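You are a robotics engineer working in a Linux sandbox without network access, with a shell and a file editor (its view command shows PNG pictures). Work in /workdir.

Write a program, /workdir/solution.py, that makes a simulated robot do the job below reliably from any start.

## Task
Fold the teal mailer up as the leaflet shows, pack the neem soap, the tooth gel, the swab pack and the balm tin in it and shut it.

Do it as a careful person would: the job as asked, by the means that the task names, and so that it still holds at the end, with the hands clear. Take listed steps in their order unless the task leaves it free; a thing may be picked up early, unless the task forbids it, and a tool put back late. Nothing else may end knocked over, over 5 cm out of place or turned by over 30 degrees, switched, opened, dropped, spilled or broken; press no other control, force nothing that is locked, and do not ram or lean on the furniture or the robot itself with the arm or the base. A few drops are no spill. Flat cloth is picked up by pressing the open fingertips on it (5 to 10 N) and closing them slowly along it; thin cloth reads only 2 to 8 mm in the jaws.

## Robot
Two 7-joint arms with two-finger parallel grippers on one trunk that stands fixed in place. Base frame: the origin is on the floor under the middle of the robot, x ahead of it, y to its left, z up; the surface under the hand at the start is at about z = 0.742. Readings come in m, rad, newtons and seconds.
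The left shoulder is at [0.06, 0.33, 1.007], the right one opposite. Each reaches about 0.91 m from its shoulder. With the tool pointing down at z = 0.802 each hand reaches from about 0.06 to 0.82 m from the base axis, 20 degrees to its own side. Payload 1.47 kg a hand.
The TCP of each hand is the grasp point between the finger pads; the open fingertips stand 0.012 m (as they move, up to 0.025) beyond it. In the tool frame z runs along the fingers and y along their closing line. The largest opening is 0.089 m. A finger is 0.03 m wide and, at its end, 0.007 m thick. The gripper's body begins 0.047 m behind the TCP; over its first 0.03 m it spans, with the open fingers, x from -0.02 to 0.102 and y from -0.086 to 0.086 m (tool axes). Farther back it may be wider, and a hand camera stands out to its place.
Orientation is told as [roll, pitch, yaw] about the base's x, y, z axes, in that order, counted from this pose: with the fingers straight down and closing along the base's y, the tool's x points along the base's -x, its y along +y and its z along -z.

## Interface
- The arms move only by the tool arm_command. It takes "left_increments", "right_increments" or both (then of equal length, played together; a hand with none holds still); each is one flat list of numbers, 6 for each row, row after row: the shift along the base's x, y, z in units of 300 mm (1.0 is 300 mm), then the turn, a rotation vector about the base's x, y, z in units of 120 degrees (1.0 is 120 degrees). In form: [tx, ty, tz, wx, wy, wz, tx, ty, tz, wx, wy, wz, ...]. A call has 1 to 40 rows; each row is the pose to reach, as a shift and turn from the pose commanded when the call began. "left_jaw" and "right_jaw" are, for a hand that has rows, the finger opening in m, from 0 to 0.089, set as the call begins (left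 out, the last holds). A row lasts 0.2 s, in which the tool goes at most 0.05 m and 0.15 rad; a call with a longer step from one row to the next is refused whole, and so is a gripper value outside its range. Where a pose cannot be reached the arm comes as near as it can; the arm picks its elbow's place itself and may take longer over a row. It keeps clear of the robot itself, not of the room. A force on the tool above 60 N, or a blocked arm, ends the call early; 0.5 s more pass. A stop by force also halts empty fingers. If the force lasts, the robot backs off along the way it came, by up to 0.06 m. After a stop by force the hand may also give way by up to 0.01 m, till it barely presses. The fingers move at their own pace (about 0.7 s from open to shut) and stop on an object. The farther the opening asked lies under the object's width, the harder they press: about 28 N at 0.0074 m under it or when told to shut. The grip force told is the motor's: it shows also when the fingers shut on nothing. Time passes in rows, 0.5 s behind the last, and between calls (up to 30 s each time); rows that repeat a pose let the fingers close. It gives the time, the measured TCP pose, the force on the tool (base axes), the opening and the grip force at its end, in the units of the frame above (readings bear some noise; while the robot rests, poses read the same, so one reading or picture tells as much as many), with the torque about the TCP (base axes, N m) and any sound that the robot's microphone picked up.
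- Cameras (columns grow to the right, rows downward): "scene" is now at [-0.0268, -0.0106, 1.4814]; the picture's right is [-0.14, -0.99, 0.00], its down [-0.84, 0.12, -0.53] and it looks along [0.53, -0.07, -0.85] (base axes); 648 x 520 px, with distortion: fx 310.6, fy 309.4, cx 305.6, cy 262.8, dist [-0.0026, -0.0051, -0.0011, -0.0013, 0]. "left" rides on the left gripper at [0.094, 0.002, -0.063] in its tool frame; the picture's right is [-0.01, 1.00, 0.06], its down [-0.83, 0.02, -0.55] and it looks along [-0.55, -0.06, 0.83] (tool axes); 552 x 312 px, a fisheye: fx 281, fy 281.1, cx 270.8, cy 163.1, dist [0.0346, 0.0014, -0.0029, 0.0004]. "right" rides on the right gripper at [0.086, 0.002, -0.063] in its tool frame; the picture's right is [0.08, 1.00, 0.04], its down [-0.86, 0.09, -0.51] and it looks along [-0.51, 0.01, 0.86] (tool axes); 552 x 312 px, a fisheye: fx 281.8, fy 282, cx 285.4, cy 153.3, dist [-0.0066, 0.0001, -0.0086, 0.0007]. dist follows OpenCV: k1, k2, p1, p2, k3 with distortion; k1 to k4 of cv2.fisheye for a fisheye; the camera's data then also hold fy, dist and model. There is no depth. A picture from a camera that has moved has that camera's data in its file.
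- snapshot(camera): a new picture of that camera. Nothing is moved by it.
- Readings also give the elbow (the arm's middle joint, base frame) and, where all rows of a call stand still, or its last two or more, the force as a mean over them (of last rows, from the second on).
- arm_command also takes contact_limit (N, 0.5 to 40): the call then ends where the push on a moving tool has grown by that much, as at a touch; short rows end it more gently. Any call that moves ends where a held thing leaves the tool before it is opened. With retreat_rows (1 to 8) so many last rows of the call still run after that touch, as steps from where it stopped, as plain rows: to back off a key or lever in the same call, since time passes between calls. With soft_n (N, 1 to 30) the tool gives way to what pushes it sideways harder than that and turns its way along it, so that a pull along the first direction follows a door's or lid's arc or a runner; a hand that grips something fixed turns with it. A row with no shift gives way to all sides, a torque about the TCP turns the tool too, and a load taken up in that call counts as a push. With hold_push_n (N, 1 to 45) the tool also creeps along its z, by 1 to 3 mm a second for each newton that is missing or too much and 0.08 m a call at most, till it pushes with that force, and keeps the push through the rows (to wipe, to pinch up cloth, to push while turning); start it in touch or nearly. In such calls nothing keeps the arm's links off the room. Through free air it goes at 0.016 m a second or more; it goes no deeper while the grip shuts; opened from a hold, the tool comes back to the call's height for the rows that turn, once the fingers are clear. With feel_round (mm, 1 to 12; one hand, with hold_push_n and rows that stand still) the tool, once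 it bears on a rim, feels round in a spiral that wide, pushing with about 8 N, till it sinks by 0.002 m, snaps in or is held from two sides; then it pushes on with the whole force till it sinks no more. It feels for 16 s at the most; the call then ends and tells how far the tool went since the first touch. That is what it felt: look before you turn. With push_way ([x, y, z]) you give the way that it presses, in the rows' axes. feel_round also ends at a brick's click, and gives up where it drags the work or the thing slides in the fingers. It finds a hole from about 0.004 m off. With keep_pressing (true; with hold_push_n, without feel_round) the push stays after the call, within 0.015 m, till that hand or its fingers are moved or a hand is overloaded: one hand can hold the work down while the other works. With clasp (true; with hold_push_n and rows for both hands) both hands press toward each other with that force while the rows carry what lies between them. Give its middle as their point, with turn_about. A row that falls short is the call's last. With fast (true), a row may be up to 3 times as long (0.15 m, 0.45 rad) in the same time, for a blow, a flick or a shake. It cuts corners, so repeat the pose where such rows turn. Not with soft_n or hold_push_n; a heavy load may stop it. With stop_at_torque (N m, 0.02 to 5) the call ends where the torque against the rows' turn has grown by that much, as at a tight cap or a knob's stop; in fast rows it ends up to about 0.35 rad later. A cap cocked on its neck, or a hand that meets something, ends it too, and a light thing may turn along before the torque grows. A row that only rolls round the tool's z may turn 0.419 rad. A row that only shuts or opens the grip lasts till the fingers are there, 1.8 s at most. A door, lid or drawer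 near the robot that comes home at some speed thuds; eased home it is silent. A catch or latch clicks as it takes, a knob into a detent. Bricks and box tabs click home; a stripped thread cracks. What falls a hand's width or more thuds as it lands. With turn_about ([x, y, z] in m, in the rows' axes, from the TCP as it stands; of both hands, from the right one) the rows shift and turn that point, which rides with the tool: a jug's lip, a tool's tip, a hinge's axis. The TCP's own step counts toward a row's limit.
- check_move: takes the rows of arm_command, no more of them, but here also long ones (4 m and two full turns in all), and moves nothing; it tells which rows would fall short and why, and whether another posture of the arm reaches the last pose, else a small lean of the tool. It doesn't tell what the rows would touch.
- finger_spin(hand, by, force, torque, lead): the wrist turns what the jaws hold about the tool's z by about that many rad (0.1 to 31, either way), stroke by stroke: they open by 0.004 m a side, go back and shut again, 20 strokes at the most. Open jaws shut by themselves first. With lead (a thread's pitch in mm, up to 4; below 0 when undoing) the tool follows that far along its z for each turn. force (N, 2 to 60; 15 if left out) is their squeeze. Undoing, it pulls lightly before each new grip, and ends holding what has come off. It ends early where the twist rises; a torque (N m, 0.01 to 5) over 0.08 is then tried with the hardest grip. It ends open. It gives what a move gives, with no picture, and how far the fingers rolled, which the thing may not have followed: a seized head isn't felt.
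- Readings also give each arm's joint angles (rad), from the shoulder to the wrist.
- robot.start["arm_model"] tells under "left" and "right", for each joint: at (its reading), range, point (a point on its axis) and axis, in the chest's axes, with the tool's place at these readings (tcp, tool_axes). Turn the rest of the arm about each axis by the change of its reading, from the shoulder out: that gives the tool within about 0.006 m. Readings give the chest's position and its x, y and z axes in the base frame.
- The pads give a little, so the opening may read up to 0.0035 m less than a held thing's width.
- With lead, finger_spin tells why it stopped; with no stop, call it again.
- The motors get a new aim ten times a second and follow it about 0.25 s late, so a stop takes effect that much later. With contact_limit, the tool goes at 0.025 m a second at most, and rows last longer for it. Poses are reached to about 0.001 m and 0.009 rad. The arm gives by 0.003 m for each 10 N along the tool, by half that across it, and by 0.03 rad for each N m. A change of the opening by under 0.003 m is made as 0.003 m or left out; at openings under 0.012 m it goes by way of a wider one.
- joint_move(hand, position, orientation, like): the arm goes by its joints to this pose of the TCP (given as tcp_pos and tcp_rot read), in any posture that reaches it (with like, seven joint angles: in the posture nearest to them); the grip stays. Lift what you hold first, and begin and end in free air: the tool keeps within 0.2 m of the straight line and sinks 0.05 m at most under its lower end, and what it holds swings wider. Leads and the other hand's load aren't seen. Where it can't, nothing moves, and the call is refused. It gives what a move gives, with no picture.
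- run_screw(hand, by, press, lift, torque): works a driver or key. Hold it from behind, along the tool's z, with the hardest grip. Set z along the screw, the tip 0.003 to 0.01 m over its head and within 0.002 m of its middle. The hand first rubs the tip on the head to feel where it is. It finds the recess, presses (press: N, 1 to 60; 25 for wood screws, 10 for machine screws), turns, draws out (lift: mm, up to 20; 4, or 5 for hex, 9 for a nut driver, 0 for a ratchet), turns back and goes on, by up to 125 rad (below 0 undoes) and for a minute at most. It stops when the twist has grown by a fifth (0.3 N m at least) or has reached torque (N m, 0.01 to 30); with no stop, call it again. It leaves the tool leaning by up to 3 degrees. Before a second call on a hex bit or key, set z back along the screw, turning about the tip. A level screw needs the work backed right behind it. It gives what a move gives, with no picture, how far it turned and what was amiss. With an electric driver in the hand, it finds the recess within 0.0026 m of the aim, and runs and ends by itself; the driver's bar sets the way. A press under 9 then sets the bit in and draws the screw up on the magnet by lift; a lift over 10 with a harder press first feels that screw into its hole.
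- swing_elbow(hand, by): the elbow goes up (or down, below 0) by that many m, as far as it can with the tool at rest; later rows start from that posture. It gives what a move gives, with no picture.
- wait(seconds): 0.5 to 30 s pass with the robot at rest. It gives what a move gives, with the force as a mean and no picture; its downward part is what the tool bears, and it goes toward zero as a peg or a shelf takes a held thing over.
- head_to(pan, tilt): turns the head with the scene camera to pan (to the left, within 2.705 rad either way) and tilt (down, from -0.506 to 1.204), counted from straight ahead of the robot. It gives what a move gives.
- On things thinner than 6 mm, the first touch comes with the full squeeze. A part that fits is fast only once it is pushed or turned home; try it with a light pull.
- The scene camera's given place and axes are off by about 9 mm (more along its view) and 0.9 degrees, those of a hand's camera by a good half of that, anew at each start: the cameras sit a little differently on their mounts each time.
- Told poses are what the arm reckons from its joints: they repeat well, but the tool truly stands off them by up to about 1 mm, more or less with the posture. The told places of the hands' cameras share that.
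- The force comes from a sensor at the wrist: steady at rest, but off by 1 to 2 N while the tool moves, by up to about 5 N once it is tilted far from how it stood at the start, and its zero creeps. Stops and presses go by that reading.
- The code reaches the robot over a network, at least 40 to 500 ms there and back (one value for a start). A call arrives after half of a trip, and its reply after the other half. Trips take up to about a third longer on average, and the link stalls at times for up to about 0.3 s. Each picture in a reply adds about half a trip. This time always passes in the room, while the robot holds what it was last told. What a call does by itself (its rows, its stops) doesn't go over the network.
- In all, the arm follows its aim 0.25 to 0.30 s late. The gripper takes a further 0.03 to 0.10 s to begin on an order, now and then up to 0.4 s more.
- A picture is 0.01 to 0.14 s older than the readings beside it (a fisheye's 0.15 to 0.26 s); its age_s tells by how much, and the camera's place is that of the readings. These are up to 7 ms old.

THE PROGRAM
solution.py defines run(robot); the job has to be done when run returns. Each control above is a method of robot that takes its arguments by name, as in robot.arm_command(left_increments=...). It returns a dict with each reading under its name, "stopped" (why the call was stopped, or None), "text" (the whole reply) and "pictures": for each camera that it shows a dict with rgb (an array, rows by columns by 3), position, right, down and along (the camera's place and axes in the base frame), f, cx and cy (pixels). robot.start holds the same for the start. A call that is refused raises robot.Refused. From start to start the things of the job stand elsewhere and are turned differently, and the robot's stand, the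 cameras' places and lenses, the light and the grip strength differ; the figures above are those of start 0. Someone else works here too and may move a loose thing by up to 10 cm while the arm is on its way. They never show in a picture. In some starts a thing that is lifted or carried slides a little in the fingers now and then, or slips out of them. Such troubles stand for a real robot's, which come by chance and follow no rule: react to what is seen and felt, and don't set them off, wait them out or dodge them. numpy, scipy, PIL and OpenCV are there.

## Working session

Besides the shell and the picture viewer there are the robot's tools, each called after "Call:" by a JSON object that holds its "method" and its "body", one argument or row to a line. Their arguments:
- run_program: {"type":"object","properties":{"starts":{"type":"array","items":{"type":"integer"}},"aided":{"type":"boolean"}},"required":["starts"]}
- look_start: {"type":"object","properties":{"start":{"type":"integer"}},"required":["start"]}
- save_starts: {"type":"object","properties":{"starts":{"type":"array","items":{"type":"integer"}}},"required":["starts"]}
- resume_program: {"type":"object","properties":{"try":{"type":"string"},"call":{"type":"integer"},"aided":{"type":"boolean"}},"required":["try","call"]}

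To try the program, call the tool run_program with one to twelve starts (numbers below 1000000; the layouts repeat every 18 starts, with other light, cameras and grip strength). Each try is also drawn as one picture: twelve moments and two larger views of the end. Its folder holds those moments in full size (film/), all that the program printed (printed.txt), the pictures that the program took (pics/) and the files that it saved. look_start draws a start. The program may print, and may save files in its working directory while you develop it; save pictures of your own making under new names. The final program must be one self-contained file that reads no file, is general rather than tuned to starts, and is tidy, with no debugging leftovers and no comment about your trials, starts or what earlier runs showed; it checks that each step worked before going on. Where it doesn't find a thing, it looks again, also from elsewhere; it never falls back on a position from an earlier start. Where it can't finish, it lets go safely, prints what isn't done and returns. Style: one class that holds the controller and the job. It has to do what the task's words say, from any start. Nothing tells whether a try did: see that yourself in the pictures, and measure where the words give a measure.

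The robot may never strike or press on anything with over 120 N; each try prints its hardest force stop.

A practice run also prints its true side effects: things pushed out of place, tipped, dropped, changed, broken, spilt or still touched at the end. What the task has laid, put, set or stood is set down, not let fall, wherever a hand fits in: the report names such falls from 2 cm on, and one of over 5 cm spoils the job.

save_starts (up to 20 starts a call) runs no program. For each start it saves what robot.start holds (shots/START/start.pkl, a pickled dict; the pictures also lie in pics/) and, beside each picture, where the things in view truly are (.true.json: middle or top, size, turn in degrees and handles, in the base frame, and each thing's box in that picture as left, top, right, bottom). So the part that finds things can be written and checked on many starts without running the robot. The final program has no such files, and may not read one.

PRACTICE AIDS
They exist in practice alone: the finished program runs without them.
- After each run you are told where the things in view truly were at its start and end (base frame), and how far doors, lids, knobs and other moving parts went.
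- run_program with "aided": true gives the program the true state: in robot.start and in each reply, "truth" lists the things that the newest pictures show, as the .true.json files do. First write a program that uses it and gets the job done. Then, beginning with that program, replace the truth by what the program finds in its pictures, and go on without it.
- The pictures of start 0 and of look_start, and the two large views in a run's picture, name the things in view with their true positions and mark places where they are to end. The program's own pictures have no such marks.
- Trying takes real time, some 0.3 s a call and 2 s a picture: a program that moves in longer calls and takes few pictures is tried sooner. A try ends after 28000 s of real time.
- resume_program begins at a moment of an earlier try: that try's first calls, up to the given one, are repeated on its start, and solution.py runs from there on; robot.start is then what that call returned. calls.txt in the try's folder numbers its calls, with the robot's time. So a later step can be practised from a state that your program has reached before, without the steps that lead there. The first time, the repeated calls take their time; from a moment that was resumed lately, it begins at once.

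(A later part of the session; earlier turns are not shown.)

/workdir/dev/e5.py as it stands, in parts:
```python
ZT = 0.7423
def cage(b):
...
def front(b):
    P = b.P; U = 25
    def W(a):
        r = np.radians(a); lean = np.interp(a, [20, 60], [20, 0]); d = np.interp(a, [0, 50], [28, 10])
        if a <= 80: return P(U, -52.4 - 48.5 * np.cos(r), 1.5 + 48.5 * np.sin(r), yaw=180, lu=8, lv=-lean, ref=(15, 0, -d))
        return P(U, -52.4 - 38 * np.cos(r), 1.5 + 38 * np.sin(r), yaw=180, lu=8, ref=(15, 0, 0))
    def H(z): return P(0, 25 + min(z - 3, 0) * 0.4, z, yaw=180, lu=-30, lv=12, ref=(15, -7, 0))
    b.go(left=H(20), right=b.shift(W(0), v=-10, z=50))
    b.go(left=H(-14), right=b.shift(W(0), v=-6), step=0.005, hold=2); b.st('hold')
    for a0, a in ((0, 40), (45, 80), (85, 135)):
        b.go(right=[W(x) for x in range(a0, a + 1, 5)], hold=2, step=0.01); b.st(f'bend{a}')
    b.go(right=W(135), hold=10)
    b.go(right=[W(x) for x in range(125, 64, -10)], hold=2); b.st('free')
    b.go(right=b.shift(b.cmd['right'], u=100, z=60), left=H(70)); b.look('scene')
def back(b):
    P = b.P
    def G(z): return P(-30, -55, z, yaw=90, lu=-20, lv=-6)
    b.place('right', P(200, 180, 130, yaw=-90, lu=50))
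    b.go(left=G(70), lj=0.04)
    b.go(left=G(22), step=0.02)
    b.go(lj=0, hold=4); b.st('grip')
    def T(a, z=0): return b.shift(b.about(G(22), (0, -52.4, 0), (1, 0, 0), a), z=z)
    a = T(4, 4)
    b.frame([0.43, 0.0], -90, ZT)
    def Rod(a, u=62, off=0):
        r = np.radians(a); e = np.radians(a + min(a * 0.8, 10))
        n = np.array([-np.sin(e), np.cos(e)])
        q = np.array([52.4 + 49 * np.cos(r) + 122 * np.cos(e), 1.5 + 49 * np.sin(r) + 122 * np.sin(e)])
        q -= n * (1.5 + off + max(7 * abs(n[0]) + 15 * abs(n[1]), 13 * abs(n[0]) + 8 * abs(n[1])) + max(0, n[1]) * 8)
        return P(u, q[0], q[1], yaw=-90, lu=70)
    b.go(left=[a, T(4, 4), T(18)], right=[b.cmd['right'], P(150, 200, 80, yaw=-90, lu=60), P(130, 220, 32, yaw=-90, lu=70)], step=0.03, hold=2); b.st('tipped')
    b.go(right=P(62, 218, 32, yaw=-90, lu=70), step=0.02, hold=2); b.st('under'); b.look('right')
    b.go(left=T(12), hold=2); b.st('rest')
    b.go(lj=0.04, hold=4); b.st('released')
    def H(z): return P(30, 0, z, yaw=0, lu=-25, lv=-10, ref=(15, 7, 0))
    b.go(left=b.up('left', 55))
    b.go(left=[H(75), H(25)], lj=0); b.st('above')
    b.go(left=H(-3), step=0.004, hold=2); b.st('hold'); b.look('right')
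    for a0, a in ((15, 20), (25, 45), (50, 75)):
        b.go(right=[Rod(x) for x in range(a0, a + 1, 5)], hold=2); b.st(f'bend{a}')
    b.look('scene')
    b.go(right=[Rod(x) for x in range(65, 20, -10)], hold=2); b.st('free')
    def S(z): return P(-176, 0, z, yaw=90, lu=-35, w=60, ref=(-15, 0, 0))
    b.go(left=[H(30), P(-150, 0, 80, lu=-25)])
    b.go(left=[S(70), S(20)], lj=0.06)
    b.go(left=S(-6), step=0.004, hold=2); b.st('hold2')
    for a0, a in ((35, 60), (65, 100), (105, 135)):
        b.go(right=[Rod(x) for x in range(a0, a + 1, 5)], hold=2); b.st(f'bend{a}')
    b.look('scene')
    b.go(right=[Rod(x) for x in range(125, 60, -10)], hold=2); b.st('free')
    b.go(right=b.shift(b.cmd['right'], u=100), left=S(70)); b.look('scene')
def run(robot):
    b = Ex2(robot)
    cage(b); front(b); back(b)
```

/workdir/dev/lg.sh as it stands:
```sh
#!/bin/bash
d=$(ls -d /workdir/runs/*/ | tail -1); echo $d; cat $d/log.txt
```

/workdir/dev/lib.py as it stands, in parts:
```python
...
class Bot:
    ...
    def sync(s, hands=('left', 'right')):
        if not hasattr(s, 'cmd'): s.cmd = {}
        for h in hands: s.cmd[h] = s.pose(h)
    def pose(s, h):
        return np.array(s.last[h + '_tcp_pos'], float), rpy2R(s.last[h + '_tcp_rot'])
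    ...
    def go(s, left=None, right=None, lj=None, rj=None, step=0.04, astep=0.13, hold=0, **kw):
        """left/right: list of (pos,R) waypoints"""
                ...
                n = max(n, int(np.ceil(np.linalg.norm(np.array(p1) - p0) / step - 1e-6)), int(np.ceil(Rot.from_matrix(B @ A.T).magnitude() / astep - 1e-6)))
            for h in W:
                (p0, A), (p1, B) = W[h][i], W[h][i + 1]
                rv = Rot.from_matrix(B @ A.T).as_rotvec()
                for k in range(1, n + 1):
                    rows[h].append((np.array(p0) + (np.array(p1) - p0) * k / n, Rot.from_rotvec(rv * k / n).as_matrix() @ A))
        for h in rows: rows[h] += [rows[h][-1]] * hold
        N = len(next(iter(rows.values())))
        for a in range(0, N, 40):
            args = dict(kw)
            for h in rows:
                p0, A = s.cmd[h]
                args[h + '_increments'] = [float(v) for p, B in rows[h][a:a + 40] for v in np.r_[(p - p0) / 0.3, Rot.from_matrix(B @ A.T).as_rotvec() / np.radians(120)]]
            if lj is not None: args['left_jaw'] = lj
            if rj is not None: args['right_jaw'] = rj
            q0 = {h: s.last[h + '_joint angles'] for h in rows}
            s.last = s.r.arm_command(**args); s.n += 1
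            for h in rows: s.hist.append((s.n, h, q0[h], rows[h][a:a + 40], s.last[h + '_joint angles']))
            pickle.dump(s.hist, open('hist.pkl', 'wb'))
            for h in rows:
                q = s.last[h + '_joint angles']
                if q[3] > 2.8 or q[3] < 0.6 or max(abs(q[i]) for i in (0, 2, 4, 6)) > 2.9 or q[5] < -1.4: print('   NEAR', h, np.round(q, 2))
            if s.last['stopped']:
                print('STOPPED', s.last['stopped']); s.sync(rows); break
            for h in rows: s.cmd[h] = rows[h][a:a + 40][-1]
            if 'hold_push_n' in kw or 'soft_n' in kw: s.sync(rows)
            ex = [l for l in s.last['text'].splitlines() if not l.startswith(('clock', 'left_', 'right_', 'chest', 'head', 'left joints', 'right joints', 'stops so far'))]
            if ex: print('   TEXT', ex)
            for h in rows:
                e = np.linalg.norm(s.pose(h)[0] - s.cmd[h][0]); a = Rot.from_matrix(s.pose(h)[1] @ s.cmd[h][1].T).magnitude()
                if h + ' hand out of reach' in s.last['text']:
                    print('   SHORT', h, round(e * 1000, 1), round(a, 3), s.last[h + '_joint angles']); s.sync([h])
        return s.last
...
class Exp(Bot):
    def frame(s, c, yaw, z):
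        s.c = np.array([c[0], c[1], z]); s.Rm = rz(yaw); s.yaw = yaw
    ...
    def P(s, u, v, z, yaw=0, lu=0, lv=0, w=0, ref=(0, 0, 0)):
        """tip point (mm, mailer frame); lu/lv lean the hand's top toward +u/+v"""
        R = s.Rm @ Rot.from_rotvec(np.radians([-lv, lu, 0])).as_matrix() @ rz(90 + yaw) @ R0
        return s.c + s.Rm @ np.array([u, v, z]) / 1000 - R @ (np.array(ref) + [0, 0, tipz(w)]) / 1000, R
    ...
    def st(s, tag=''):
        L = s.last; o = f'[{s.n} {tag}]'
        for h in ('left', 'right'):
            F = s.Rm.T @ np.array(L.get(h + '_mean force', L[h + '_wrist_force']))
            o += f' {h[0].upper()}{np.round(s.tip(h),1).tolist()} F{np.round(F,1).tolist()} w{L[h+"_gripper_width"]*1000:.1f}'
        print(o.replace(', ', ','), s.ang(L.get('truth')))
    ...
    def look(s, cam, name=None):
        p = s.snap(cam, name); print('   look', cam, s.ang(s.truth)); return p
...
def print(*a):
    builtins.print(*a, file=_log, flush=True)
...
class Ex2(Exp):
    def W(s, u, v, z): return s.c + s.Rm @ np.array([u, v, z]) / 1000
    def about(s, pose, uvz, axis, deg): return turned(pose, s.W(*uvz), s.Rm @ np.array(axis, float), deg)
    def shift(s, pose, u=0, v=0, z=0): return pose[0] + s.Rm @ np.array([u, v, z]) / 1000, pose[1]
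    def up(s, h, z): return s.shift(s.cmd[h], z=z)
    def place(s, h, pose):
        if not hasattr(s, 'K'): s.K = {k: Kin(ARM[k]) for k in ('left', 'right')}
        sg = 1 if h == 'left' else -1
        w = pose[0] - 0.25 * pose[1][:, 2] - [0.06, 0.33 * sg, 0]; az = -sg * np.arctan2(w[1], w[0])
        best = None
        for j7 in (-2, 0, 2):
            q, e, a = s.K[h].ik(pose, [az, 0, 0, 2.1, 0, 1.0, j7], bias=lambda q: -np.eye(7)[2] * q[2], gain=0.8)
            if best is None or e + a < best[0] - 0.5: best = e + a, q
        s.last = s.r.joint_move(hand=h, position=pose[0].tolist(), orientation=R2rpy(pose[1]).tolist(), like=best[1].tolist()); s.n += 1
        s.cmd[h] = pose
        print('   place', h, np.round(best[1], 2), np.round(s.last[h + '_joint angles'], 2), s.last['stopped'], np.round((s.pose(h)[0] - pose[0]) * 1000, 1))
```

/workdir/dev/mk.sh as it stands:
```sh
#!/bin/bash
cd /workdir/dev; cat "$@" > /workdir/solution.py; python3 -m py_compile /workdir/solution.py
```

```bash
cd /workdir; sed -e 's/L\[.*R\[/R[/' runs/013_start0/log.txt | cut -c1-150; sed -e 's/L\[.*R\[/R[/' runs/011_start0/log.txt | cut -c1-150
```

```text
[] t=40.7 R[10.0,-120.3,-9.6] F[0.2,-0.4,0.3] w0.0 M[0, 0, 2] y0 t0 FW=15
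[bend20] t=42.5 R[10.3,-104.6,-0.5] F[-0.3,-2.6,0.1] w0.0 M[0, 0, 2] y0 t0 FW=21
[bend40] t=44.2 R[10.4,-97.0,14.1] F[-0.2,-4.4,-2.7] w0.0 M[0, 0, 2] y0 t0 FW=40
[bend60] t=46.3 R[10.9,-90.1,27.4] F[-1.2,-5.1,-0.9] w0.0 M[0, 0, 2] y0 t0 FW=59
[bend60] t=49.8 R[11.0,-90.8,27.2] F[-1.1,-4.0,-1.5] w0.0 M[0, 0, 2] y0 t0 FW=58
[free] t=52.5 R[9.5,-105.7,-7.5] F[0.4,-0.2,0.1] w0.0 M[0, 0, 2] y0 t0 FW=29
[bend75] t=56.0 R[11.4,-81.6,36.9] F[0.7,-4.2,-0.6] w0.0 M[0, 1, 2] y0 t0 FW=73
[free] t=59.2 R[9.7,-102.0,4.4] F[0.4,-0.4,0.2] w0.0 M[0, 1, 2] y0 t0 FW=36
[bend90] t=62.6 R[13.6,-69.6,39.3] F[-0.9,-4.1,-0.4] w0.0 M[0, 1, 2] y0 t0 FW=88
[free] t=65.7 R[10.0,-95.0,15.0] F[0.4,-0.0,0.1] w0.0 M[0, 1, 2] y0 t0 FW=44
[bend105] t=70.0 R[13.9,-60.6,38.9] F[0.3,-5.1,0.5] w0.0 M[0, 1, 2] y0 t0 FW=102
[wait] t=80.8 R[13.9,-60.1,38.8] F[0.2,-4.6,0.2] w0.0 M[0, 1, 2] y0 t0 FW=103
[free] t=83.6 R[10.6,-89.9,25.7] F[0.5,-0.3,-0.1] w0.0 M[0, 1, 2] y0 t0 FW=60
[bend120] t=86.3 R[13.9,-49.5,34.6] F[0.5,-3.9,2.0] w0.0 M[0, 1, 2] y0 t0 FW=120
[free] t=88.5 R[10.9,-83.0,34.6] F[-0.1,-0.7,0.1] w0.0 M[0, 1, 2] y0 t0 FW=71
[bend135] t=91.2 R[14.0,-42.1,29.1] F[0.3,-4.7,3.1] w0.0 M[0, 1, 2] y0 t0 FW=134
[free] t=93.4 R[14.1,-70.8,39.5] F[0.1,-0.9,0.2] w0.0 M[0, 1, 2] y0 t0 FW=87 Lfe=-1 Rfe=-1
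[bend150] t=95.9 R[13.1,-38.0,24.0] F[3.2,-10.8,14.1] w0.0 M[0, 1, 2] y0 t0 FW=144 Lfe=-20 Rfe=-20
[free] t=98.1 R[14.6,-60.6,39.0] F[-0.1,-1.3,0.5] w0.0 M[0, 1, 2] y0 t0 FW=102 Lfe=-7 Rfe=-7
   look right M[0, 1, 2] y0 t0 FW=102 Lfe=-7 Rfe=-7
[wait] t=119.4 R[14.6,-60.7,38.9] F[0.2,-1.3,0.4] w0.0 M[0, 1, 2] y0 t0 FW=102 Lfe=-7 Rfe=-7
[wait] t=140.2 R[14.6,-60.7,38.9] F[0.1,-1.3,0.3] w0.0 M[0, 1, 2] y0 t0 FW=102 Lfe=-7 Rfe=-7
[pushed] t=8.1 R[178.0,63.8,0.4] F[0.4,0.3,0.3] w0.0 M[-11, 0, 2] y1 t0 
[pushed] t=9.3 R[177.6,67.9,50.0] F[-0.2,0.1,0.1] w0.0 M[-10, -1, 2] y1 t0 
[L] t=20.4 R[39.6,-128.5,23.8] F[0.5,-0.3,0.5] w0.0 M[-10, -1, 2] y1 t0 
   look right M[-10, -1, 2] y1 t0 
[down] t=22.9 R[38.6,-128.6,-16.3] F[0.5,-0.2,0.1] w0.0 M[-10, -1, 2] y1 t0 
[down] t=24.6 R[39.7,-112.0,-16.4] F[0.8,-2.6,0.2] w0.0 M[-10, -1, 2] y1 t0 
[up] t=26.0 R[39.8,-111.5,-15.3] F[0.8,-6.3,-0.1] w0.0 M[-10, -1, 2] y1 t0 FW=2
[up] t=27.4 R[40.6,-110.1,-12.9] F[1.4,-6.8,-1.3] w0.0 M[-10, 0, 2] y1 t0 FW=4
[up] t=28.9 R[40.5,-109.9,-10.4] F[2.0,-7.2,-1.9] w0.0 M[-10, 0, 2] y1 t0 FW=8
[up] t=30.3 R[41.0,-108.1,-6.4] F[2.4,-6.7,-2.9] w0.0 M[-10, 1, 2] y2 t0 FW=12
[up] t=31.7 R[41.2,-107.3,-3.7] F[3.2,-7.6,-3.6] w0.0 M[-10, 1, 2] y2 t0 FW=15
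[up] t=33.1 R[41.1,-104.8,0.6] F[3.0,-7.6,-3.1] w0.0 M[-10, 2, 2] y2 t0 FW=20
[up] t=34.6 R[41.2,-102.6,6.1] F[3.3,-8.3,-2.1] w0.0 M[-10, 2, 2] y2 t0 FW=27
[up] t=36.0 R[40.4,-98.9,12.2] F[2.6,-7.7,-1.2] w0.0 M[-10, 2, 2] y2 t0 FW=36
[off] t=38.4 R[39.7,-123.9,13.8] F[0.4,-0.2,0.3] w0.0 M[-10, 2, 2] y2 t0 FW=15
   look right M[-10, 2, 2] y2 t0 FW=15
```

```bash
cd /workdir/dev && python3 - <<'E'
s=open('/workdir/dev/lib.py').read()
s=s.replace("""        for a in range(0, N, 40):
            args = dict(kw)""","""        a = -40
        while a + 40 < N:
            a += 40
            args = dict(kw)""")
s=s.replace("""            if s.last['stopped']:
""","""            if s.last['stopped'] and 'left the tool' in s.last['stopped']:
                print('STOPPED', s.last['stopped'][:70]); s.sync(rows)
                k = a + int(s.last['stopped'].split()[3]) - 1
                return s.go(**{h: rows[h][min(k, N - 1):] for h in rows}, lj=lj, rj=rj, **kw)
            if s.last['stopped']:
""")
s=s.replace("; a = Rot.from_matrix(s.pose(h)[1] @ s.cmd[h][1].T).magnitude()","; an = Rot.from_matrix(s.pose(h)[1] @ s.cmd[h][1].T).magnitude()").replace("round(a, 3), s.last","round(an, 3), s.last")
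s=s.replace("        print('   place', h, np.round(best[1], 2), np.round(s.last[h + '_joint angles'], 2), s.last['stopped'], np.round((s.pose(h)[0] - pose[0]) * 1000, 1))","        if s.last['stopped'] or np.abs(best[1] - s.last[h + '_joint angles']).max() > 0.3: print('   place', h, np.round(best[1], 2), np.round(s.last[h + '_joint angles'], 2), s.last['stopped'])")
open('/workdir/dev/lib.py','w').write(s)
s=open('/workdir/dev/e5.py').read()
s=s.replace("((0, 40), (45, 80), (85, 135))","((0, 40), (45, 80), (85, 140))").replace("W(135), hold=10","W(140), hold=10")
s=s.replace("def G(z): return P(-30, -55, z, yaw=90, lu=-20, lv=-6)","def G(z): return P(28, -52.4 - (z - 1.5) * 0.176, z, yaw=90, lv=-10)")
s=s.replace("a = T(4, 4)","a = T(12, 4)").replace("[a, T(4, 4), T(18)]","[a, T(12, 4), T(32)]").replace("left=T(12), hold=2","left=T(14), hold=2")
s=s.replace("lu=-25, lv=-10, ref=(15, 7, 0))","lu=-25, lv=-10, ref=(15, 7, 0))").replace("P(30, 0, z, yaw=0,","P(30, -15 + min(z - 3, 0) * 0.4, z, yaw=0,").replace("H(-3)","H(-8)")
s=s.replace("P(-176, 0, z, yaw=90","P(-186, min(z - 3, 0) * 0.4, z, yaw=90")
open('/workdir/dev/e5.py','w').write(s)
E
./mk.sh lib.py kin.py arm.py e5.py
```

```text
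(no output)
```

Call:
{"method": "run_program", "body": {
  "starts": [0],
  "aided": true
}}

```text
start 0: the program ran to its end; ended at 109 s after 48 calls; force stops 0; side effects: none; picture: runs/019_start0/film.png
truly, at the start (base frame, m): teal mailer middle [0.463, 0.013, 0.744], turned -100.0 degrees; neem soap middle [0.455, -0.401, 0.753], turned 117.0 degrees; teal mailer inside top [0.467, 0.012, 0.745], turned -100.0 degrees; tooth gel middle [0.404, 0.303, 0.753], turned -53.0 degrees; swab pack middle [0.54, -0.229, 0.751], turned -70.0 degrees; balm tin middle [0.566, 0.267, 0.752], turned 33.0 degrees; teal mailer right wall top middle [0.438, -0.136, 0.744], turned to 0.0 degrees (shut 90.0, open 0.0); teal mailer right inner wall middle [0.434, -0.163, 0.744], turned to 0.0 degrees (shut 90.0, open 0.0); teal mailer right outer wall middle [0.443, -0.109, 0.744], turned to 0.0 degrees (shut 90.0, open 0.0); teal mailer right back ear middle [0.518, -0.116, 0.744], turned to 0.0 degrees (shut 90.0, open 0.0); teal mailer right front ear middle [0.369, -0.091, 0.744], turned to -0.0 degrees (shut 90.0, open 0.0); teal mailer left front ear middle [0.408, 0.141, 0.744], turned to -0.0 degrees (shut 90.0, open 0.0); teal mailer left inner wall middle [0.493, 0.188, 0.744], turned to 0.0 degrees (shut 90.0, open 0.0); teal mailer left wall top middle [0.488, 0.161, 0.744], turned to 0.0 degrees (shut 90.0, open 0.0); teal mailer left outer wall middle [0.483, 0.134, 0.744], turned to 0.0 degrees (shut 90.0, open 0.0); teal mailer right lid wing middle [0.597, -0.116, 0.744], turned to 0.0 degrees (shut 90.0, open 0.0)
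truly, at the end (base frame, m): teal mailer middle [0.429, -0.004, 0.744], turned -90.0 degrees; neem soap middle [0.455, -0.401, 0.753], turned 117.0 degrees; teal mailer inside top [0.433, -0.004, 0.745], turned -90.0 degrees; tooth gel middle [0.404, 0.303, 0.753], turned -53.0 degrees; swab pack middle [0.54, -0.229, 0.751], turned -70.0 degrees; balm tin middle [0.566, 0.267, 0.752], turned 33.0 degrees; teal mailer left inner wall middle [0.429, 0.174, 0.744], turned to 0.0 degrees (shut 90.0, open 0.0); teal mailer left wall top middle [0.429, 0.147, 0.744], turned to -0.0 degrees (shut 90.0, open 0.0); teal mailer left outer wall middle [0.429, 0.119, 0.744], turned to -0.0 degrees (shut 90.0, open 0.0); teal mailer left front ear middle [0.366, 0.113, 0.765], turned to -0.7 degrees (shut 90.0, open 0.0); teal mailer left back ear middle [0.504, 0.113, 0.744], turned to 0.3 degrees (shut 90.0, open 0.0); teal mailer right back ear middle [0.504, -0.122, 0.744], turned to 0.1 degrees (shut 90.0, open 0.0); teal mailer right lid wing middle [0.582, -0.109, 0.744], turned to 0.0 degrees (shut 90.0, open 0.0); teal mailer left lid wing middle [0.582, 0.1, 0.744], turned to 0.2 degrees (shut 90.0, open 0.0); teal mailer right inner wall middle [0.429, -0.182, 0.745], turned to 0.0 degrees (shut 90.0, open 0.0); teal mailer right wall top middle [0.429, -0.155, 0.745], turned to -0.0 degrees (shut 90.0, open 0.0)
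truly, parts that move: teal mailer right wall top turns from 90 (shut) to 0 (open) degrees: 0 at the start, 0 to 0 on the way, -0 at the end; teal mailer right inner wall turns from 90 (shut) to 0 (open) degrees: 0 at the start, 0 to 0 on the way, 0 at the end; teal mailer right outer wall turns from 90 (shut) to 0 (open) degrees: 0 at the start, 0 to 1 on the way, 0.7 at the end; teal mailer right back ear turns from 90 (shut) to 0 (open) degrees: 0 at the start, 0 to 0.1 on the way, 0.1 at the end; teal mailer right front ear turns from 90 (shut) to 0 (open) degrees: -0 at the start, -9 to 1.3 on the way, -0.7 at the end; teal mailer left front ear turns from 90 (shut) to 0 (open) degrees: -0 at the start, -9 to -0 on the way, -0.7 at the end; teal mailer left inner wall turns from 90 (shut) to 0 (open) degrees: 0 at the start, 0 to 0 on the way, 0 at the end; teal mailer left wall top turns from 90 (shut) to 0 (open) degrees: 0 at the start, 0 to 0 on the way, -0 at the end
```

```bash
cd /workdir; dev/lg.sh | cut -c1-220 | tail -n +8
```

```text
[15 bend140] L[7.6,8.8,6.9] F[-3.0,-3.9,28.8] w0.0 R[24.5,-42.8,27.8] F[0.4,-7.9,6.0] w0.0 M[5, -3, 2] y-1 t0 FW=138 Lfe=-7 Rfe=-7
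[17 free] L[7.7,8.9,6.9] F[-3.0,-3.9,29.0] w0.0 R[24.0,-87.9,36.0] F[0.1,-0.2,-0.1] w0.0 M[5, -3, 2] y-1 t0 FW=79 Lfe=-1 Rfe=-1
   look scene M[5, -3, 2] y-1 t0 FW=79 Lfe=-1 Rfe=-1
[23 grip] L[28.1,-56.0,22.0] F[0.3,0.1,0.0] w2.9 R[200.5,179.8,129.7] F[-0.0,-0.6,0.9] w0.0 M[5, -1, 2] y0 t0 FW=80 Lfe=-1 Rfe=-1
[24 tipped] L[28.2,-66.6,17.0] F[-0.8,0.7,2.2] w2.9 R[129.6,220.4,31.9] F[-0.3,-0.7,1.2] w0.0 M[5, -2, 5] y0 t3 FW=51 Lfe=-1 Rfe=-1 Row=1
[25 under] L[28.2,-67.1,16.9] F[-0.2,0.9,2.0] w2.9 R[61.4,218.0,32.1] F[-0.3,-0.8,1.2] w0.0 M[5, -2, 4] y0 t2 FW=50 Lfe=-1 Rfe=-1 Row=1
   look right M[5, -2, 4] y0 t2 FW=50 Lfe=-1 Rfe=-1 Row=1
[27 rest] L[27.6,-61.0,20.1] F[-0.6,-0.5,1.6] w2.9 R[61.6,218.1,32.1] F[-0.1,-0.8,1.2] w0.0 M[4, -1, 2] y0 t0 FW=66 Lfe=-1 Rfe=-1 Row=1
[28 released] L[27.6,-61.4,20.8] F[-0.1,-0.1,0.1] w40.0 R[61.7,218.0,32.1] F[-0.1,-0.8,1.2] w0.0 M[4, -1, 2] y0 t0 FW=66 Lfe=-1 Rfe=-1 Row=1
[30 above] L[35.5,-0.5,30.4] F[-0.3,0.1,0.3] w0.0 R[61.7,218.1,32.1] F[-0.2,-0.9,1.1] w0.0 M[4, -1, 2] y0 t0 FW=66 Low=1 Rfe=-1 Row=1
[31 hold] L[37.0,-2.8,6.5] F[-5.1,-2.2,18.6] w0.0 R[61.6,217.8,32.3] F[-0.1,-0.8,1.2] w0.0 M[4, -1, 2] y0 t0 FW=66 Low=1 Rfe=-1 Row=1
   look right M[4, -1, 2] y0 t0 FW=66 Low=1 Rfe=-1 Row=1
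[33 bend20] L[37.2,-2.7,6.5] F[-4.0,-1.3,18.6] w0.0 R[62.3,216.4,57.7] F[-0.1,-0.9,1.4] w0.0 M[4, -1, 2] y0 t0 FW=66 Low=1 Rfe=-1 Row=1
[34 bend45] L[37.2,-2.7,6.5] F[-3.9,-1.2,18.5] w0.0 R[61.4,174.7,123.8] F[0.1,-1.0,1.4] w0.0 M[4, -1, 2] y0 t0 FW=66 Lfe=-1 Low=1 Rfe=-1 Row=1
[35 bend75] L[37.3,-2.6,6.5] F[-3.8,-1.1,18.4] w0.0 R[61.7,91.7,169.0] F[-0.0,-1.1,1.2] w0.0 M[4, -1, 2] y0 t0 FW=66 Lfe=-1 Low=1 Rfe=-1 Row=1
   look scene M[4, -1, 2] y0 t0 FW=66 Lfe=-1 Low=1 Rfe=-1 Row=1
[37 free] L[37.3,-2.6,6.5] F[-3.7,-1.2,18.4] w0.0 R[62.3,210.1,72.3] F[-0.1,-0.4,1.2] w0.0 M[4, -1, 2] y0 t0 FW=66 Low=1 Rfe=-1 Row=1
[40 hold2] L[-173.5,-1.8,11.2] F[-1.4,-2.5,24.6] w61.9 R[62.3,210.3,72.4] F[-0.1,-0.9,1.3] w0.0 M[4, -1, 2] y0 t0 Lfe=-1
[41 bend60] L[-173.5,-1.8,11.2] F[-1.4,-2.6,24.8] w61.9 R[61.8,136.2,152.2] F[-0.1,-1.1,1.3] w0.0 M[4, -1, 2] y0 t0 Lfe=-1
[42 bend100] L[-173.5,-1.8,11.2] F[-1.3,-2.5,24.7] w61.9 R[61.9,17.2,170.3] F[-0.2,-0.9,1.0] w0.0 M[4, -1, 2] y0 t0 Lfe=-1 Rfe=-1 Row=1
[43 bend135] L[-173.5,-1.7,11.2] F[-1.3,-2.5,24.8] w61.9 R[61.9,-72.6,120.5] F[0.0,-0.9,0.9] w0.0 M[4, -1, 2] y0 t0 FW=66 Lfe=-1 Rfe=-1 Row=1
   look scene M[4, -1, 2] y0 t0 FW=66 Lfe=-1 Rfe=-1 Row=1
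[45 free] L[-173.5,-1.7,11.2] F[-1.2,-2.6,24.9] w61.9 R[61.8,122.2,158.6] F[0.1,-0.1,1.1] w0.0 M[4, -1, 2] y0 t0 Lfe=-1
STOPPED stopped in row 3 (left hand): the held thing left the tool; the comman
   look scene M[4, -1, 2] y0 t0 Lfe=-1
```

```bash
cd /workdir/dev
python3 - <<'E'
s=open('/workdir/dev/e5.py').read()
s=s.replace("def T(a, z=0): return b.shift(b.about(G(22), (0, -52.4, 0), (1, 0, 0), a), z=z)","def T(a, z=0, roll=0): return b.shift(b.about(b.about(G(22), (0, -52.4, 0), (1, 0, 0), a), (-150, 0, 0), (0, -1, 0), roll), z=z)")
s=s.replace("a = T(12, 4)","a = T(0, 4)").replace("[a, T(12, 4), T(32)]","[a, T(0, 4), T(0, 0, 20)]").replace("left=T(14), hold=2","left=T(8), hold=2")
s=s.replace("    cage(b); front(b); back(b)\n","    b.frame([0.393, 0.035], -91, ZT); b.n = 19; back(b)\n")
open('/workdir/dev/e5.py','w').write(s)
E
./mk.sh lib.py kin.py arm.py e5.py
```

```text
(no output)
```

Call:
{"method": "resume_program", "body": {
  "try": "019_start0",
  "call": 19,
  "aided": true
}}

```text
start 0: the program ran to its end; ended at 109 s after 29 calls; force stops 0; side effects: none; picture: runs/020_start0/film.png
truly, at the start (base frame, m): teal mailer middle [0.463, 0.013, 0.744], turned -100.0 degrees; neem soap middle [0.455, -0.401, 0.753], turned 117.0 degrees; teal mailer inside top [0.467, 0.012, 0.745], turned -100.0 degrees; tooth gel middle [0.404, 0.303, 0.753], turned -53.0 degrees; swab pack middle [0.54, -0.229, 0.751], turned -70.0 degrees; balm tin middle [0.566, 0.267, 0.752], turned 33.0 degrees; teal mailer right wall top middle [0.438, -0.136, 0.744], turned to 0.0 degrees (shut 90.0, open 0.0); teal mailer right inner wall middle [0.434, -0.163, 0.744], turned to 0.0 degrees (shut 90.0, open 0.0); teal mailer right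 outer wall middle [0.443, -0.109, 0.744], turned to 0.0 degrees (shut 90.0, open 0.0); teal mailer right back ear middle [0.518, -0.116, 0.744], turned to 0.0 degrees (shut 90.0, open 0.0); teal mailer right front ear middle [0.369, -0.091, 0.744], turned to -0.0 degrees (shut 90.0, open 0.0); teal mailer left front ear middle [0.408, 0.141, 0.744], turned to -0.0 degrees (shut 90.0, open 0.0); teal mailer left inner wall middle [0.493, 0.188, 0.744], turned to 0.0 degrees (shut 90.0, open 0.0); teal mailer left wall top middle [0.488, 0.161, 0.744], turned to 0.0 degrees (shut 90.0, open 0.0); teal mailer left outer wall middle [0.483, 0.134, 0.744], turned to 0.0 degrees (shut 90.0, open 0.0); teal mailer right lid wing middle [0.597, -0.116, 0.744], turned to 0.0 degrees (shut 90.0, open 0.0)
truly, at the end (base frame, m): teal mailer middle [0.429, 0.0, 0.744], turned -90.0 degrees; neem soap middle [0.455, -0.401, 0.753], turned 117.0 degrees; teal mailer inside top [0.433, 0.0, 0.745], turned -90.0 degrees; tooth gel middle [0.404, 0.303, 0.753], turned -53.0 degrees; swab pack middle [0.54, -0.229, 0.751], turned -70.0 degrees; balm tin middle [0.566, 0.267, 0.752], turned 33.0 degrees; teal mailer left inner wall middle [0.428, 0.178, 0.744], turned to 0.2 degrees (shut 90.0, open 0.0); teal mailer left wall top middle [0.428, 0.151, 0.744], turned to -0.1 degrees (shut 90.0, open 0.0); teal mailer left outer wall middle [0.428, 0.123, 0.744], turned to -0.1 degrees (shut 90.0, open 0.0); teal mailer right lid wing middle [0.518, -0.104, 0.839], turned to 1.3 degrees (shut 90.0, open 0.0); teal mailer left front ear middle [0.371, 0.117, 0.767], turned to -0.7 degrees (shut 90.0, open 0.0); teal mailer left back ear middle [0.489, 0.118, 0.765], turned to -0.8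 degrees (shut 90.0, open 0.0); teal mailer left lid wing middle [0.516, 0.105, 0.839], turned to 0.6 degrees (shut 90.0, open 0.0); teal mailer right back ear middle [0.491, -0.117, 0.765], turned to -0.9 degrees (shut 90.0, open 0.0); teal mailer tuck flap middle [0.541, 0.001, 0.905], turned to 1.5 degrees (shut 90.0, open 0.0); teal mailer lid middle [0.517, 0.001, 0.838], turned to 1.3 degrees (shut 90.0, open 0.0)
truly, parts that move: teal mailer right wall top turns from 90 (shut) to 0 (open) degrees: 0 at the start, 0 to 0 on the way, -0 at the end; teal mailer right inner wall turns from 90 (shut) to 0 (open) degrees: 0 at the start, 0 to 0 on the way, 0 at the end; teal mailer right outer wall turns from 90 (shut) to 0 (open) degrees: 0 at the start, 0 to 1.1 on the way, 1 at the end; teal mailer right back ear turns from 90 (shut) to 0 (open) degrees: 0 at the start, -0.9 to 0 on the way, -0.9 at the end; teal mailer right front ear turns from 90 (shut) to 0 (open) degrees: -0 at the start, -9 to 1.3 on the way, -0.7 at the end; teal mailer left front ear turns from 90 (shut) to 0 (open) degrees: -0 at the start, -9 to -0 on the way, -0.7 at the end; teal mailer left inner wall turns from 90 (shut) to 0 (open) degrees: 0 at the start, 0 to 1.3 on the way, 0.2 at the end; teal mailer left wall top turns from 90 (shut) to 0 (open) degrees: 0 at the start, -0.1 to 1.3 on the way, -0.1 at the end
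```

```bash
cd /workdir; dev/lg.sh | cut -c1-220
```

```text
/workdir/runs/020_start0/
[23 grip] L[27.6,-56.4,22.1] F[-0.2,0.2,0.1] w2.9 R[199.9,179.8,130.5] F[-0.0,-0.6,0.8] w0.0 M[0, -1, 2] y0 t0 FW=80 Lfe=-1 Rfe=-1
[24 tipped] L[9.2,-55.8,81.9] F[-0.2,0.2,0.6] w3.2 R[130.1,219.7,32.2] F[-0.2,-0.8,1.1] w0.0 M[-10, 0, 54] y0 t20 FW=80 Lfe=-1 Low=3 Rfe=-1
[25 under] L[8.9,-55.8,82.0] F[-0.2,0.0,0.2] w2.9 R[62.3,217.5,32.4] F[-0.2,-0.8,1.1] w0.0 M[-10, 0, 54] y0 t20 FW=80 LID=1 Lfe=-1 Rfe=-1
   look right M[-10, 0, 54] y0 t20 FW=80 LID=1 Lfe=-1 Rfe=-1
[27 rest] L[27.6,-58.6,21.4] F[-0.8,0.1,0.7] w2.9 R[61.8,217.7,32.0] F[0.3,-0.8,0.9] w0.0 M[0, -2, 16] y0 t15 BW=1 FW=87 LID=1 Lfe=-1 Rfe=-1 Row=1 Rwg=2
[28 released] L[27.8,-59.1,22.0] F[-0.4,0.0,0.1] w40.0 R[61.8,217.7,32.0] F[0.1,-0.9,1.0] w0.0 M[0, -3, 16] y0 t14 BW=1 FW=78 LID=1 Lfe=-1 Rfe=-1 Row=1 Rwg=2
[30 above] L[36.0,-0.5,30.5] F[-0.1,0.1,0.3] w0.0 R[61.6,217.9,32.1] F[0.1,-1.1,0.9] w0.0 M[0, -3, 16] y0 t14 BW=1 FW=78 LID=1 Low=1 Rfe=-1 Row=1 Rwg=2
[31 hold] L[36.2,-0.8,6.5] F[-4.1,-0.4,18.0] w0.0 R[61.8,217.7,31.7] F[0.8,-1.1,-1.4] w0.0 M[0, -1, 2] y0 t0 BW=18 FW=78 LID=10 Low=1 Rfe=-1 Row=1 Rwg=16
   look right M[0, -1, 2] y0 t0 BW=18 FW=78 LID=10 Low=1 Rfe=-1 Row=1 Rwg=16
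[33 bend20] L[36.2,-0.8,6.5] F[-3.8,0.0,17.9] w0.0 R[61.9,216.6,57.6] F[0.6,-0.5,-0.0] w0.0 M[0, -1, 2] y0 t0 BW=19 FW=78 LID=11 Low=1 Rfe=-1 Row=1 Rwg=1 TUCK=1
[34 bend45] L[36.3,-0.8,6.5] F[-3.8,0.0,17.9] w0.0 R[62.2,174.3,124.0] F[0.4,0.2,0.8] w0.0 M[0, -1, 2] y0 t0 BW=44 FW=78 LID=12 Low=1 Rfe=-1 Row=1 Rwg=1 TUCK=2
[35 bend75] L[36.3,-0.8,6.5] F[-3.7,0.1,17.8] w0.0 R[61.4,91.3,169.3] F[0.2,-0.0,0.9] w0.0 M[0, -1, 2] y0 t0 BW=74 FW=78 LID=11 Low=1 Rfe=-1 Row=1 Rwg=1 TUCK=2
   look scene M[0, -1, 2] y0 t0 BW=74 FW=78 LID=11 Low=1 Rfe=-1 Row=1 Rwg=1 TUCK=2
[37 free] L[36.4,-0.8,6.5] F[-3.6,0.0,17.8] w0.0 R[61.7,210.1,72.6] F[-0.1,-0.3,1.0] w0.0 M[0, -1, 2] y0 t0 BW=34 FW=78 LID=1 Low=1 Rfe=-1 Row=1 Rwg=1 TUCK=1
[40 hold2] L[-173.7,-1.4,11.5] F[-0.8,-2.3,24.4] w62.5 R[62.2,210.1,72.7] F[0.1,-0.9,1.3] w0.0 M[0, -1, 2] y0 t0 LID=1 Lbe=1 Lfe=-1 Lwg=1 Rwg=1 TUCK=1
[41 bend60] L[-173.7,-1.4,11.5] F[-0.8,-2.4,24.6] w62.5 R[62.6,136.1,151.8] F[0.2,-0.2,1.2] w0.0 M[0, -1, 6] y0 t2 LID=6 Lbe=1 Lfe=-1 Low=1 Lwg=1 Lwt=1 Rwg=1 TUCK=1
[42 bend100] L[-173.7,-1.5,11.5] F[-0.7,-2.4,24.6] w62.5 R[62.2,17.3,169.7] F[0.5,0.0,1.5] w0.0 M[0, -1, 8] y0 t3 LID=8 Lbe=1 Lfe=-1 Low=2 Lwg=1 Lwt=1 Rwg=1 TUCK=1
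[43 bend135] L[-173.7,-1.5,11.5] F[-0.7,-2.3,24.6] w62.5 R[61.8,-72.2,121.0] F[0.2,-0.1,1.7] w0.0 M[0, -1, 2] y0 t0 LID=9 Lbe=-1 Lfe=-1 Lwg=1 Rfe=-1 Rwg=1 TUCK=2
   look scene M[0, -1, 2] y0 t0 LID=9 Lbe=-1 Lfe=-1 Lwg=1 Rfe=-1 Rwg=1 TUCK=2
[45 free] L[-173.7,-1.5,11.5] F[-0.7,-2.3,24.8] w62.5 R[62.4,121.6,159.7] F[-0.1,-0.2,1.1] w0.0 M[0, -1, 2] y0 t0 LID=1 Lbe=-1 Lfe=-1 Lwg=1 Rbe=-1 Rwg=1 TUCK=2
STOPPED stopped in row 3 (left hand): the held thing left the tool; the comman
   look scene M[0, -1, 2] y0 t0 LID=1 Lbe=-1 Lfe=-1 Lwg=1 Rbe=-1 Rwg=1 TUCK=2
```

```bash
cd /workdir/dev && python3 - <<'E'
s=open('/workdir/dev/e5.py').read()
s=s.replace("((35, 60), (65, 100), (105, 135))","((35, 100), (105, 150))").replace("range(125, 60, -10)], hold=2); b.st('free')\n    b.go(right=b.shift(b.cmd['right'], u=100), left=S","range(135, 60, -10)], hold=2); b.st('free')\n    b.go(right=b.shift(b.cmd['right'], u=100), left=S")
s=s.replace("P(130, 220, 32","P(130, 228, 32").replace("P(62, 218, 32","P(62, 226, 32").replace("; b.look('right')","").replace("((15, 20), (25, 45), (50, 75))","((20, 75),)").replace("    b.look('scene')\n    b.go(right=[Rod","    b.go(right=[Rod")
s=s[:s.index('def run(robot)')]
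open('/workdir/dev/e5.py','w').write(s)
E
cat > e6.py <<'E'
HN = {1: 'right', -1: 'left'}
def mv(b, s, path, jaw=None, **kw):
    if jaw is not None: kw['rj' if s > 0 else 'lj'] = jaw / 1000
    if path is not None: kw[HN[s]] = path
    return b.go(**kw)
def Grip(b, s, z=24, th=86):
    return b.P(30 * s, -52.4 - (z - 1.5) / np.tan(np.radians(th)), z, yaw=-90 * s, lu=35 * s, lv=(th - 90) * 0.9)
def GripP(b, s, z=24, th=86):
    return b.about(b.P(30 * s, -52.4, z, yaw=-90 * s, lu=35 * s), (0, -52.4, 1.5), (1, 0, 0), 90 - th)
def take(b, s):
    b.place(HN[s], b.shift(GripP(b, s, 110, 80), u=40 * s))
    mv(b, s, GripP(b, s, 70, 80), 36)
    mv(b, s, GripP(b, s, 26, 80), step=0.02)
    mv(b, s, None, 0, hold=3)
    mv(b, s, GripP(b, s, 24, 86), hold=2); b.st('grip')
def leave(b, s):
    mv(b, s, GripP(b, s, 26, 82), 30, hold=2)
    mv(b, s, [GripP(b, s, 80, 82), b.shift(GripP(b, s, 110, 82), u=130 * s)])
def ears(b, s):
    def E(k, e, z=22, off=0):
        r = np.radians(e); d = np.interp(e, [90, 135], [32, 40]); h = 5.4 * abs(np.sin(r)) + 15 * abs(np.cos(r)) + 1.5 + off
        return b.P(s * (94.8 + d * np.cos(r) + h * np.sin(r)), k * ((56 if k > 0 else 54) - d * np.sin(r) + h * np.cos(r)), z, yaw=-12 * s, lu=40 * s)
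    b.place(HN[s], b.shift(E(1, 0, 70, 8), u=50 * s))
    mv(b, s, [b.shift(E(1, 0, 22, 10), u=40 * s), E(1, 0, 22, 10)], 0); b.st('behind')
    mv(b, s, [E(1, e) for e in range(0, 141, 10)], hold=2); b.st('back ear')
    mv(b, s, [E(1, e) for e in range(120, 59, -20)] + [b.shift(E(-1, 0, 22, 0), u=45 * s, v=30), b.shift(E(-1, 0, 22, 10), u=40 * s), E(-1, 0, 22, 10)], hold=2); b.st('free')
    mv(b, s, [E(-1, e) for e in range(0, 141, 10)], hold=2); b.st('front ear')
    mv(b, s, [E(-1, e) for e in range(120, 59, -20)] + [b.shift(E(-1, 60, 90), u=60 * s)], hold=2); b.st('free')
def side(b, s):
    P = b.P
    def W(a, off=0):
        r = np.radians(a); lean = np.interp(a, [30, 80], [35, 0])
        return P(s * (98.2 + off + 103.5 * np.cos(r)), 0, 1.5 + 103.5 * np.sin(r), yaw=-90 * s, lu=lean * s, ref=(15, 0, -np.interp(a, [15, 40], [8, 15])))
    b.place(HN[s], b.shift(W(20, 20), z=50))
    g = GripP(b, -s, 26, 86)
    mv(b, -s, b.about(g, (-100 * s, 0, 0), (0, -s, 0), 9))
    mv(b, s, [W(16, 20), W(16, -3)], step=0.02, hold=2); b.st('under')
    mv(b, -s, GripP(b, -s, 22, 88), step=0.004, hold=2); b.st('down')
    mv(b, s, [W(a) for a in range(20, 106, 5)], hold=2); b.st('up')
    mv(b, s, [W(a) for a in range(90, 39, -10)] + [W(40, 30)], hold=2); b.st('free')
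def roll(b, s):
    P = b.P; w = 36
    def Q(u, z, w=w): return P(s * (u + 7 + w / 2), 0, z, w=w)
    def A(a):
        r = np.radians(a); d = np.interp(a, [0, 90], [42, 31.5])
        return Q(96.5 - d * np.sin(r) + 1.5 * np.cos(r), 50.5 + d * np.cos(r) + 1.5 * np.sin(r))
    mv(b, s, Q(195, 62), w)
    mv(b, s, [Q(160, 62), Q(130, 85), A(0)], step=0.015, hold=2); b.st('A0')
    for a in (30, 60, 90):
        mv(b, s, [A(a - 20), A(a - 10), A(a)], hold=2); b.st(f'A{a}')
    b.look(HN[s])
    for z in (45, 35, 20):
        mv(b, s, Q(65, z), step=0.005, hold=2); b.st(f'z{z}')
    b.look(HN[s])
    for ww in (24, 16, 10, 4):
        mv(b, s, P(s * min(100.5 - ww / 2, 94.75), 0, 20, w=ww), ww, hold=4); b.st(f'w{ww}')
    b.look(HN[s])
    mv(b, s, None, 30, hold=4); b.st('open')
    mv(b, s, b.up(HN[s], 60), hold=2); b.st('up'); b.look(HN[s])
E
cat > r.py <<'E'
def run(robot):
    b = Ex2(robot)
    b.frame([0.393, 0.035], -91, ZT); b.n = 19; back(b)
    take(b, -1); b.look('scene'); ears(b, 1); leave(b, -1); take(b, 1); b.look('scene'); ears(b, -1); b.look('scene'); side(b, -1); roll(b, -1)
E
./mk.sh lib.py kin.py arm.py e5.py e6.py r.py
```

```text
(no output)
```

Call:
{"method": "resume_program", "body": {
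  "try": "019_start0",
  "call": 19,
  "aided": true
}}

```text
start 0: the program ran to its end; ended at 228 s after 73 calls; force stops 0; side effects: parcel front is still touched; picture: runs/021_start0/film.png
truly, at the start (base frame, m): teal mailer middle [0.463, 0.013, 0.744], turned -100.0 degrees; neem soap middle [0.455, -0.401, 0.753], turned 117.0 degrees; teal mailer inside top [0.467, 0.012, 0.745], turned -100.0 degrees; tooth gel middle [0.404, 0.303, 0.753], turned -53.0 degrees; swab pack middle [0.54, -0.229, 0.751], turned -70.0 degrees; balm tin middle [0.566, 0.267, 0.752], turned 33.0 degrees; teal mailer right wall top middle [0.438, -0.136, 0.744], turned to 0.0 degrees (shut 90.0, open 0.0); teal mailer right inner wall middle [0.434, -0.163, 0.744], turned to 0.0 degrees (shut 90.0, open 0.0); teal mailer right outer wall middle [0.443, -0.109, 0.744], turned to 0.0 degrees (shut 90.0, open 0.0); teal mailer right back ear middle [0.518, -0.116, 0.744], turned to 0.0 degrees (shut 90.0, open 0.0); teal mailer right front ear middle [0.369, -0.091, 0.744], turned to -0.0 degrees (shut 90.0, open 0.0); teal mailer left front ear middle [0.408, 0.141, 0.744], turned to -0.0 degrees (shut 90.0, open 0.0); teal mailer left inner wall middle [0.493, 0.188, 0.744], turned to 0.0 degrees (shut 90.0, open 0.0); teal mailer left wall top middle [0.488, 0.161, 0.744], turned to 0.0 degrees (shut 90.0, open 0.0); teal mailer left outer wall middle [0.483, 0.134, 0.744], turned to 0.0 degrees (shut 90.0, open 0.0); teal mailer right lid wing middle [0.597, -0.116, 0.744], turned to 0.0 degrees (shut 90.0, open 0.0)
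truly, at the end (base frame, m): teal mailer middle [0.431, 0.0, 0.744], turned -90.0 degrees; neem soap middle [0.455, -0.401, 0.753], turned 117.0 degrees; teal mailer inside top [0.435, 0.0, 0.745], turned -90.0 degrees; tooth gel middle [0.404, 0.303, 0.753], turned -53.0 degrees; swab pack middle [0.54, -0.229, 0.751], turned -70.0 degrees; balm tin middle [0.566, 0.267, 0.752], turned 33.0 degrees; teal mailer front wall middle [0.378, 0.0, 0.768], turned to 87.8 degrees (shut 90.0, open 0.0); teal mailer right front ear middle [0.399, -0.102, 0.768], turned to 72.9 degrees (shut 90.0, open 0.0); teal mailer left lid wing middle [0.51, 0.104, 0.841], turned to 0.8 degrees (shut 90.0, open 0.0); teal mailer left front ear middle [0.399, 0.101, 0.768], turned to 72.9 degrees (shut 90.0, open 0.0); teal mailer left back ear middle [0.472, 0.104, 0.773], turned to 64.0 degrees (shut 90.0, open 0.0); teal mailer left outer wall middle [0.431, 0.123, 0.746], turned to 4.2 degrees (shut 90.0, open 0.0); teal mailer right outer wall middle [0.431, -0.123, 0.744], turned to 1.0 degrees (shut 90.0, open 0.0); teal mailer left wall top middle [0.431, 0.15, 0.749], turned to 18.1 degrees (shut 90.0, open 0.0); teal mailer right back ear middle [0.472, -0.103, 0.773], turned to 69.1 degrees (shut 90.0, open 0.0); teal mailer left inner wall middle [0.431, 0.176, 0.759], turned to -1.2 degrees (shut 90.0, open 0.0)
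truly, parts that move: teal mailer right wall top turns from 90 (shut) to 0 (open) degrees: 0 at the start, 0 to 1.3 on the way, 1.3 at the end; teal mailer right inner wall turns from 90 (shut) to 0 (open) degrees: 0 at the start, 0 to 0 on the way, -0 at the end; teal mailer right outer wall turns from 90 (shut) to 0 (open) degrees: 0 at the start, 0 to 6.5 on the way, 1 at the end; teal mailer right back ear turns from 90 (shut) to 0 (open) degrees: 0 at the start, -1 to 133.8 on the way, 69.1 at the end; teal mailer right front ear turns from 90 (shut) to 0 (open) degrees: -0 at the start, -0.7 to 140.5 on the way, 72.9 at the end; teal mailer left front ear turns from 90 (shut) to 0 (open) degrees: -0 at the start, -0.8 to 140.3 on the way, 72.9 at the end; teal mailer left inner wall turns from 90 (shut) to 0 (open) degrees: 0 at the start, -1.2 to 5 on the way, -1.2 at the end; teal mailer left wall top turns from 90 (shut) to 0 (open) degrees: 0 at the start, -0.2 to 18.1 on the way, 18.1 at the end
```

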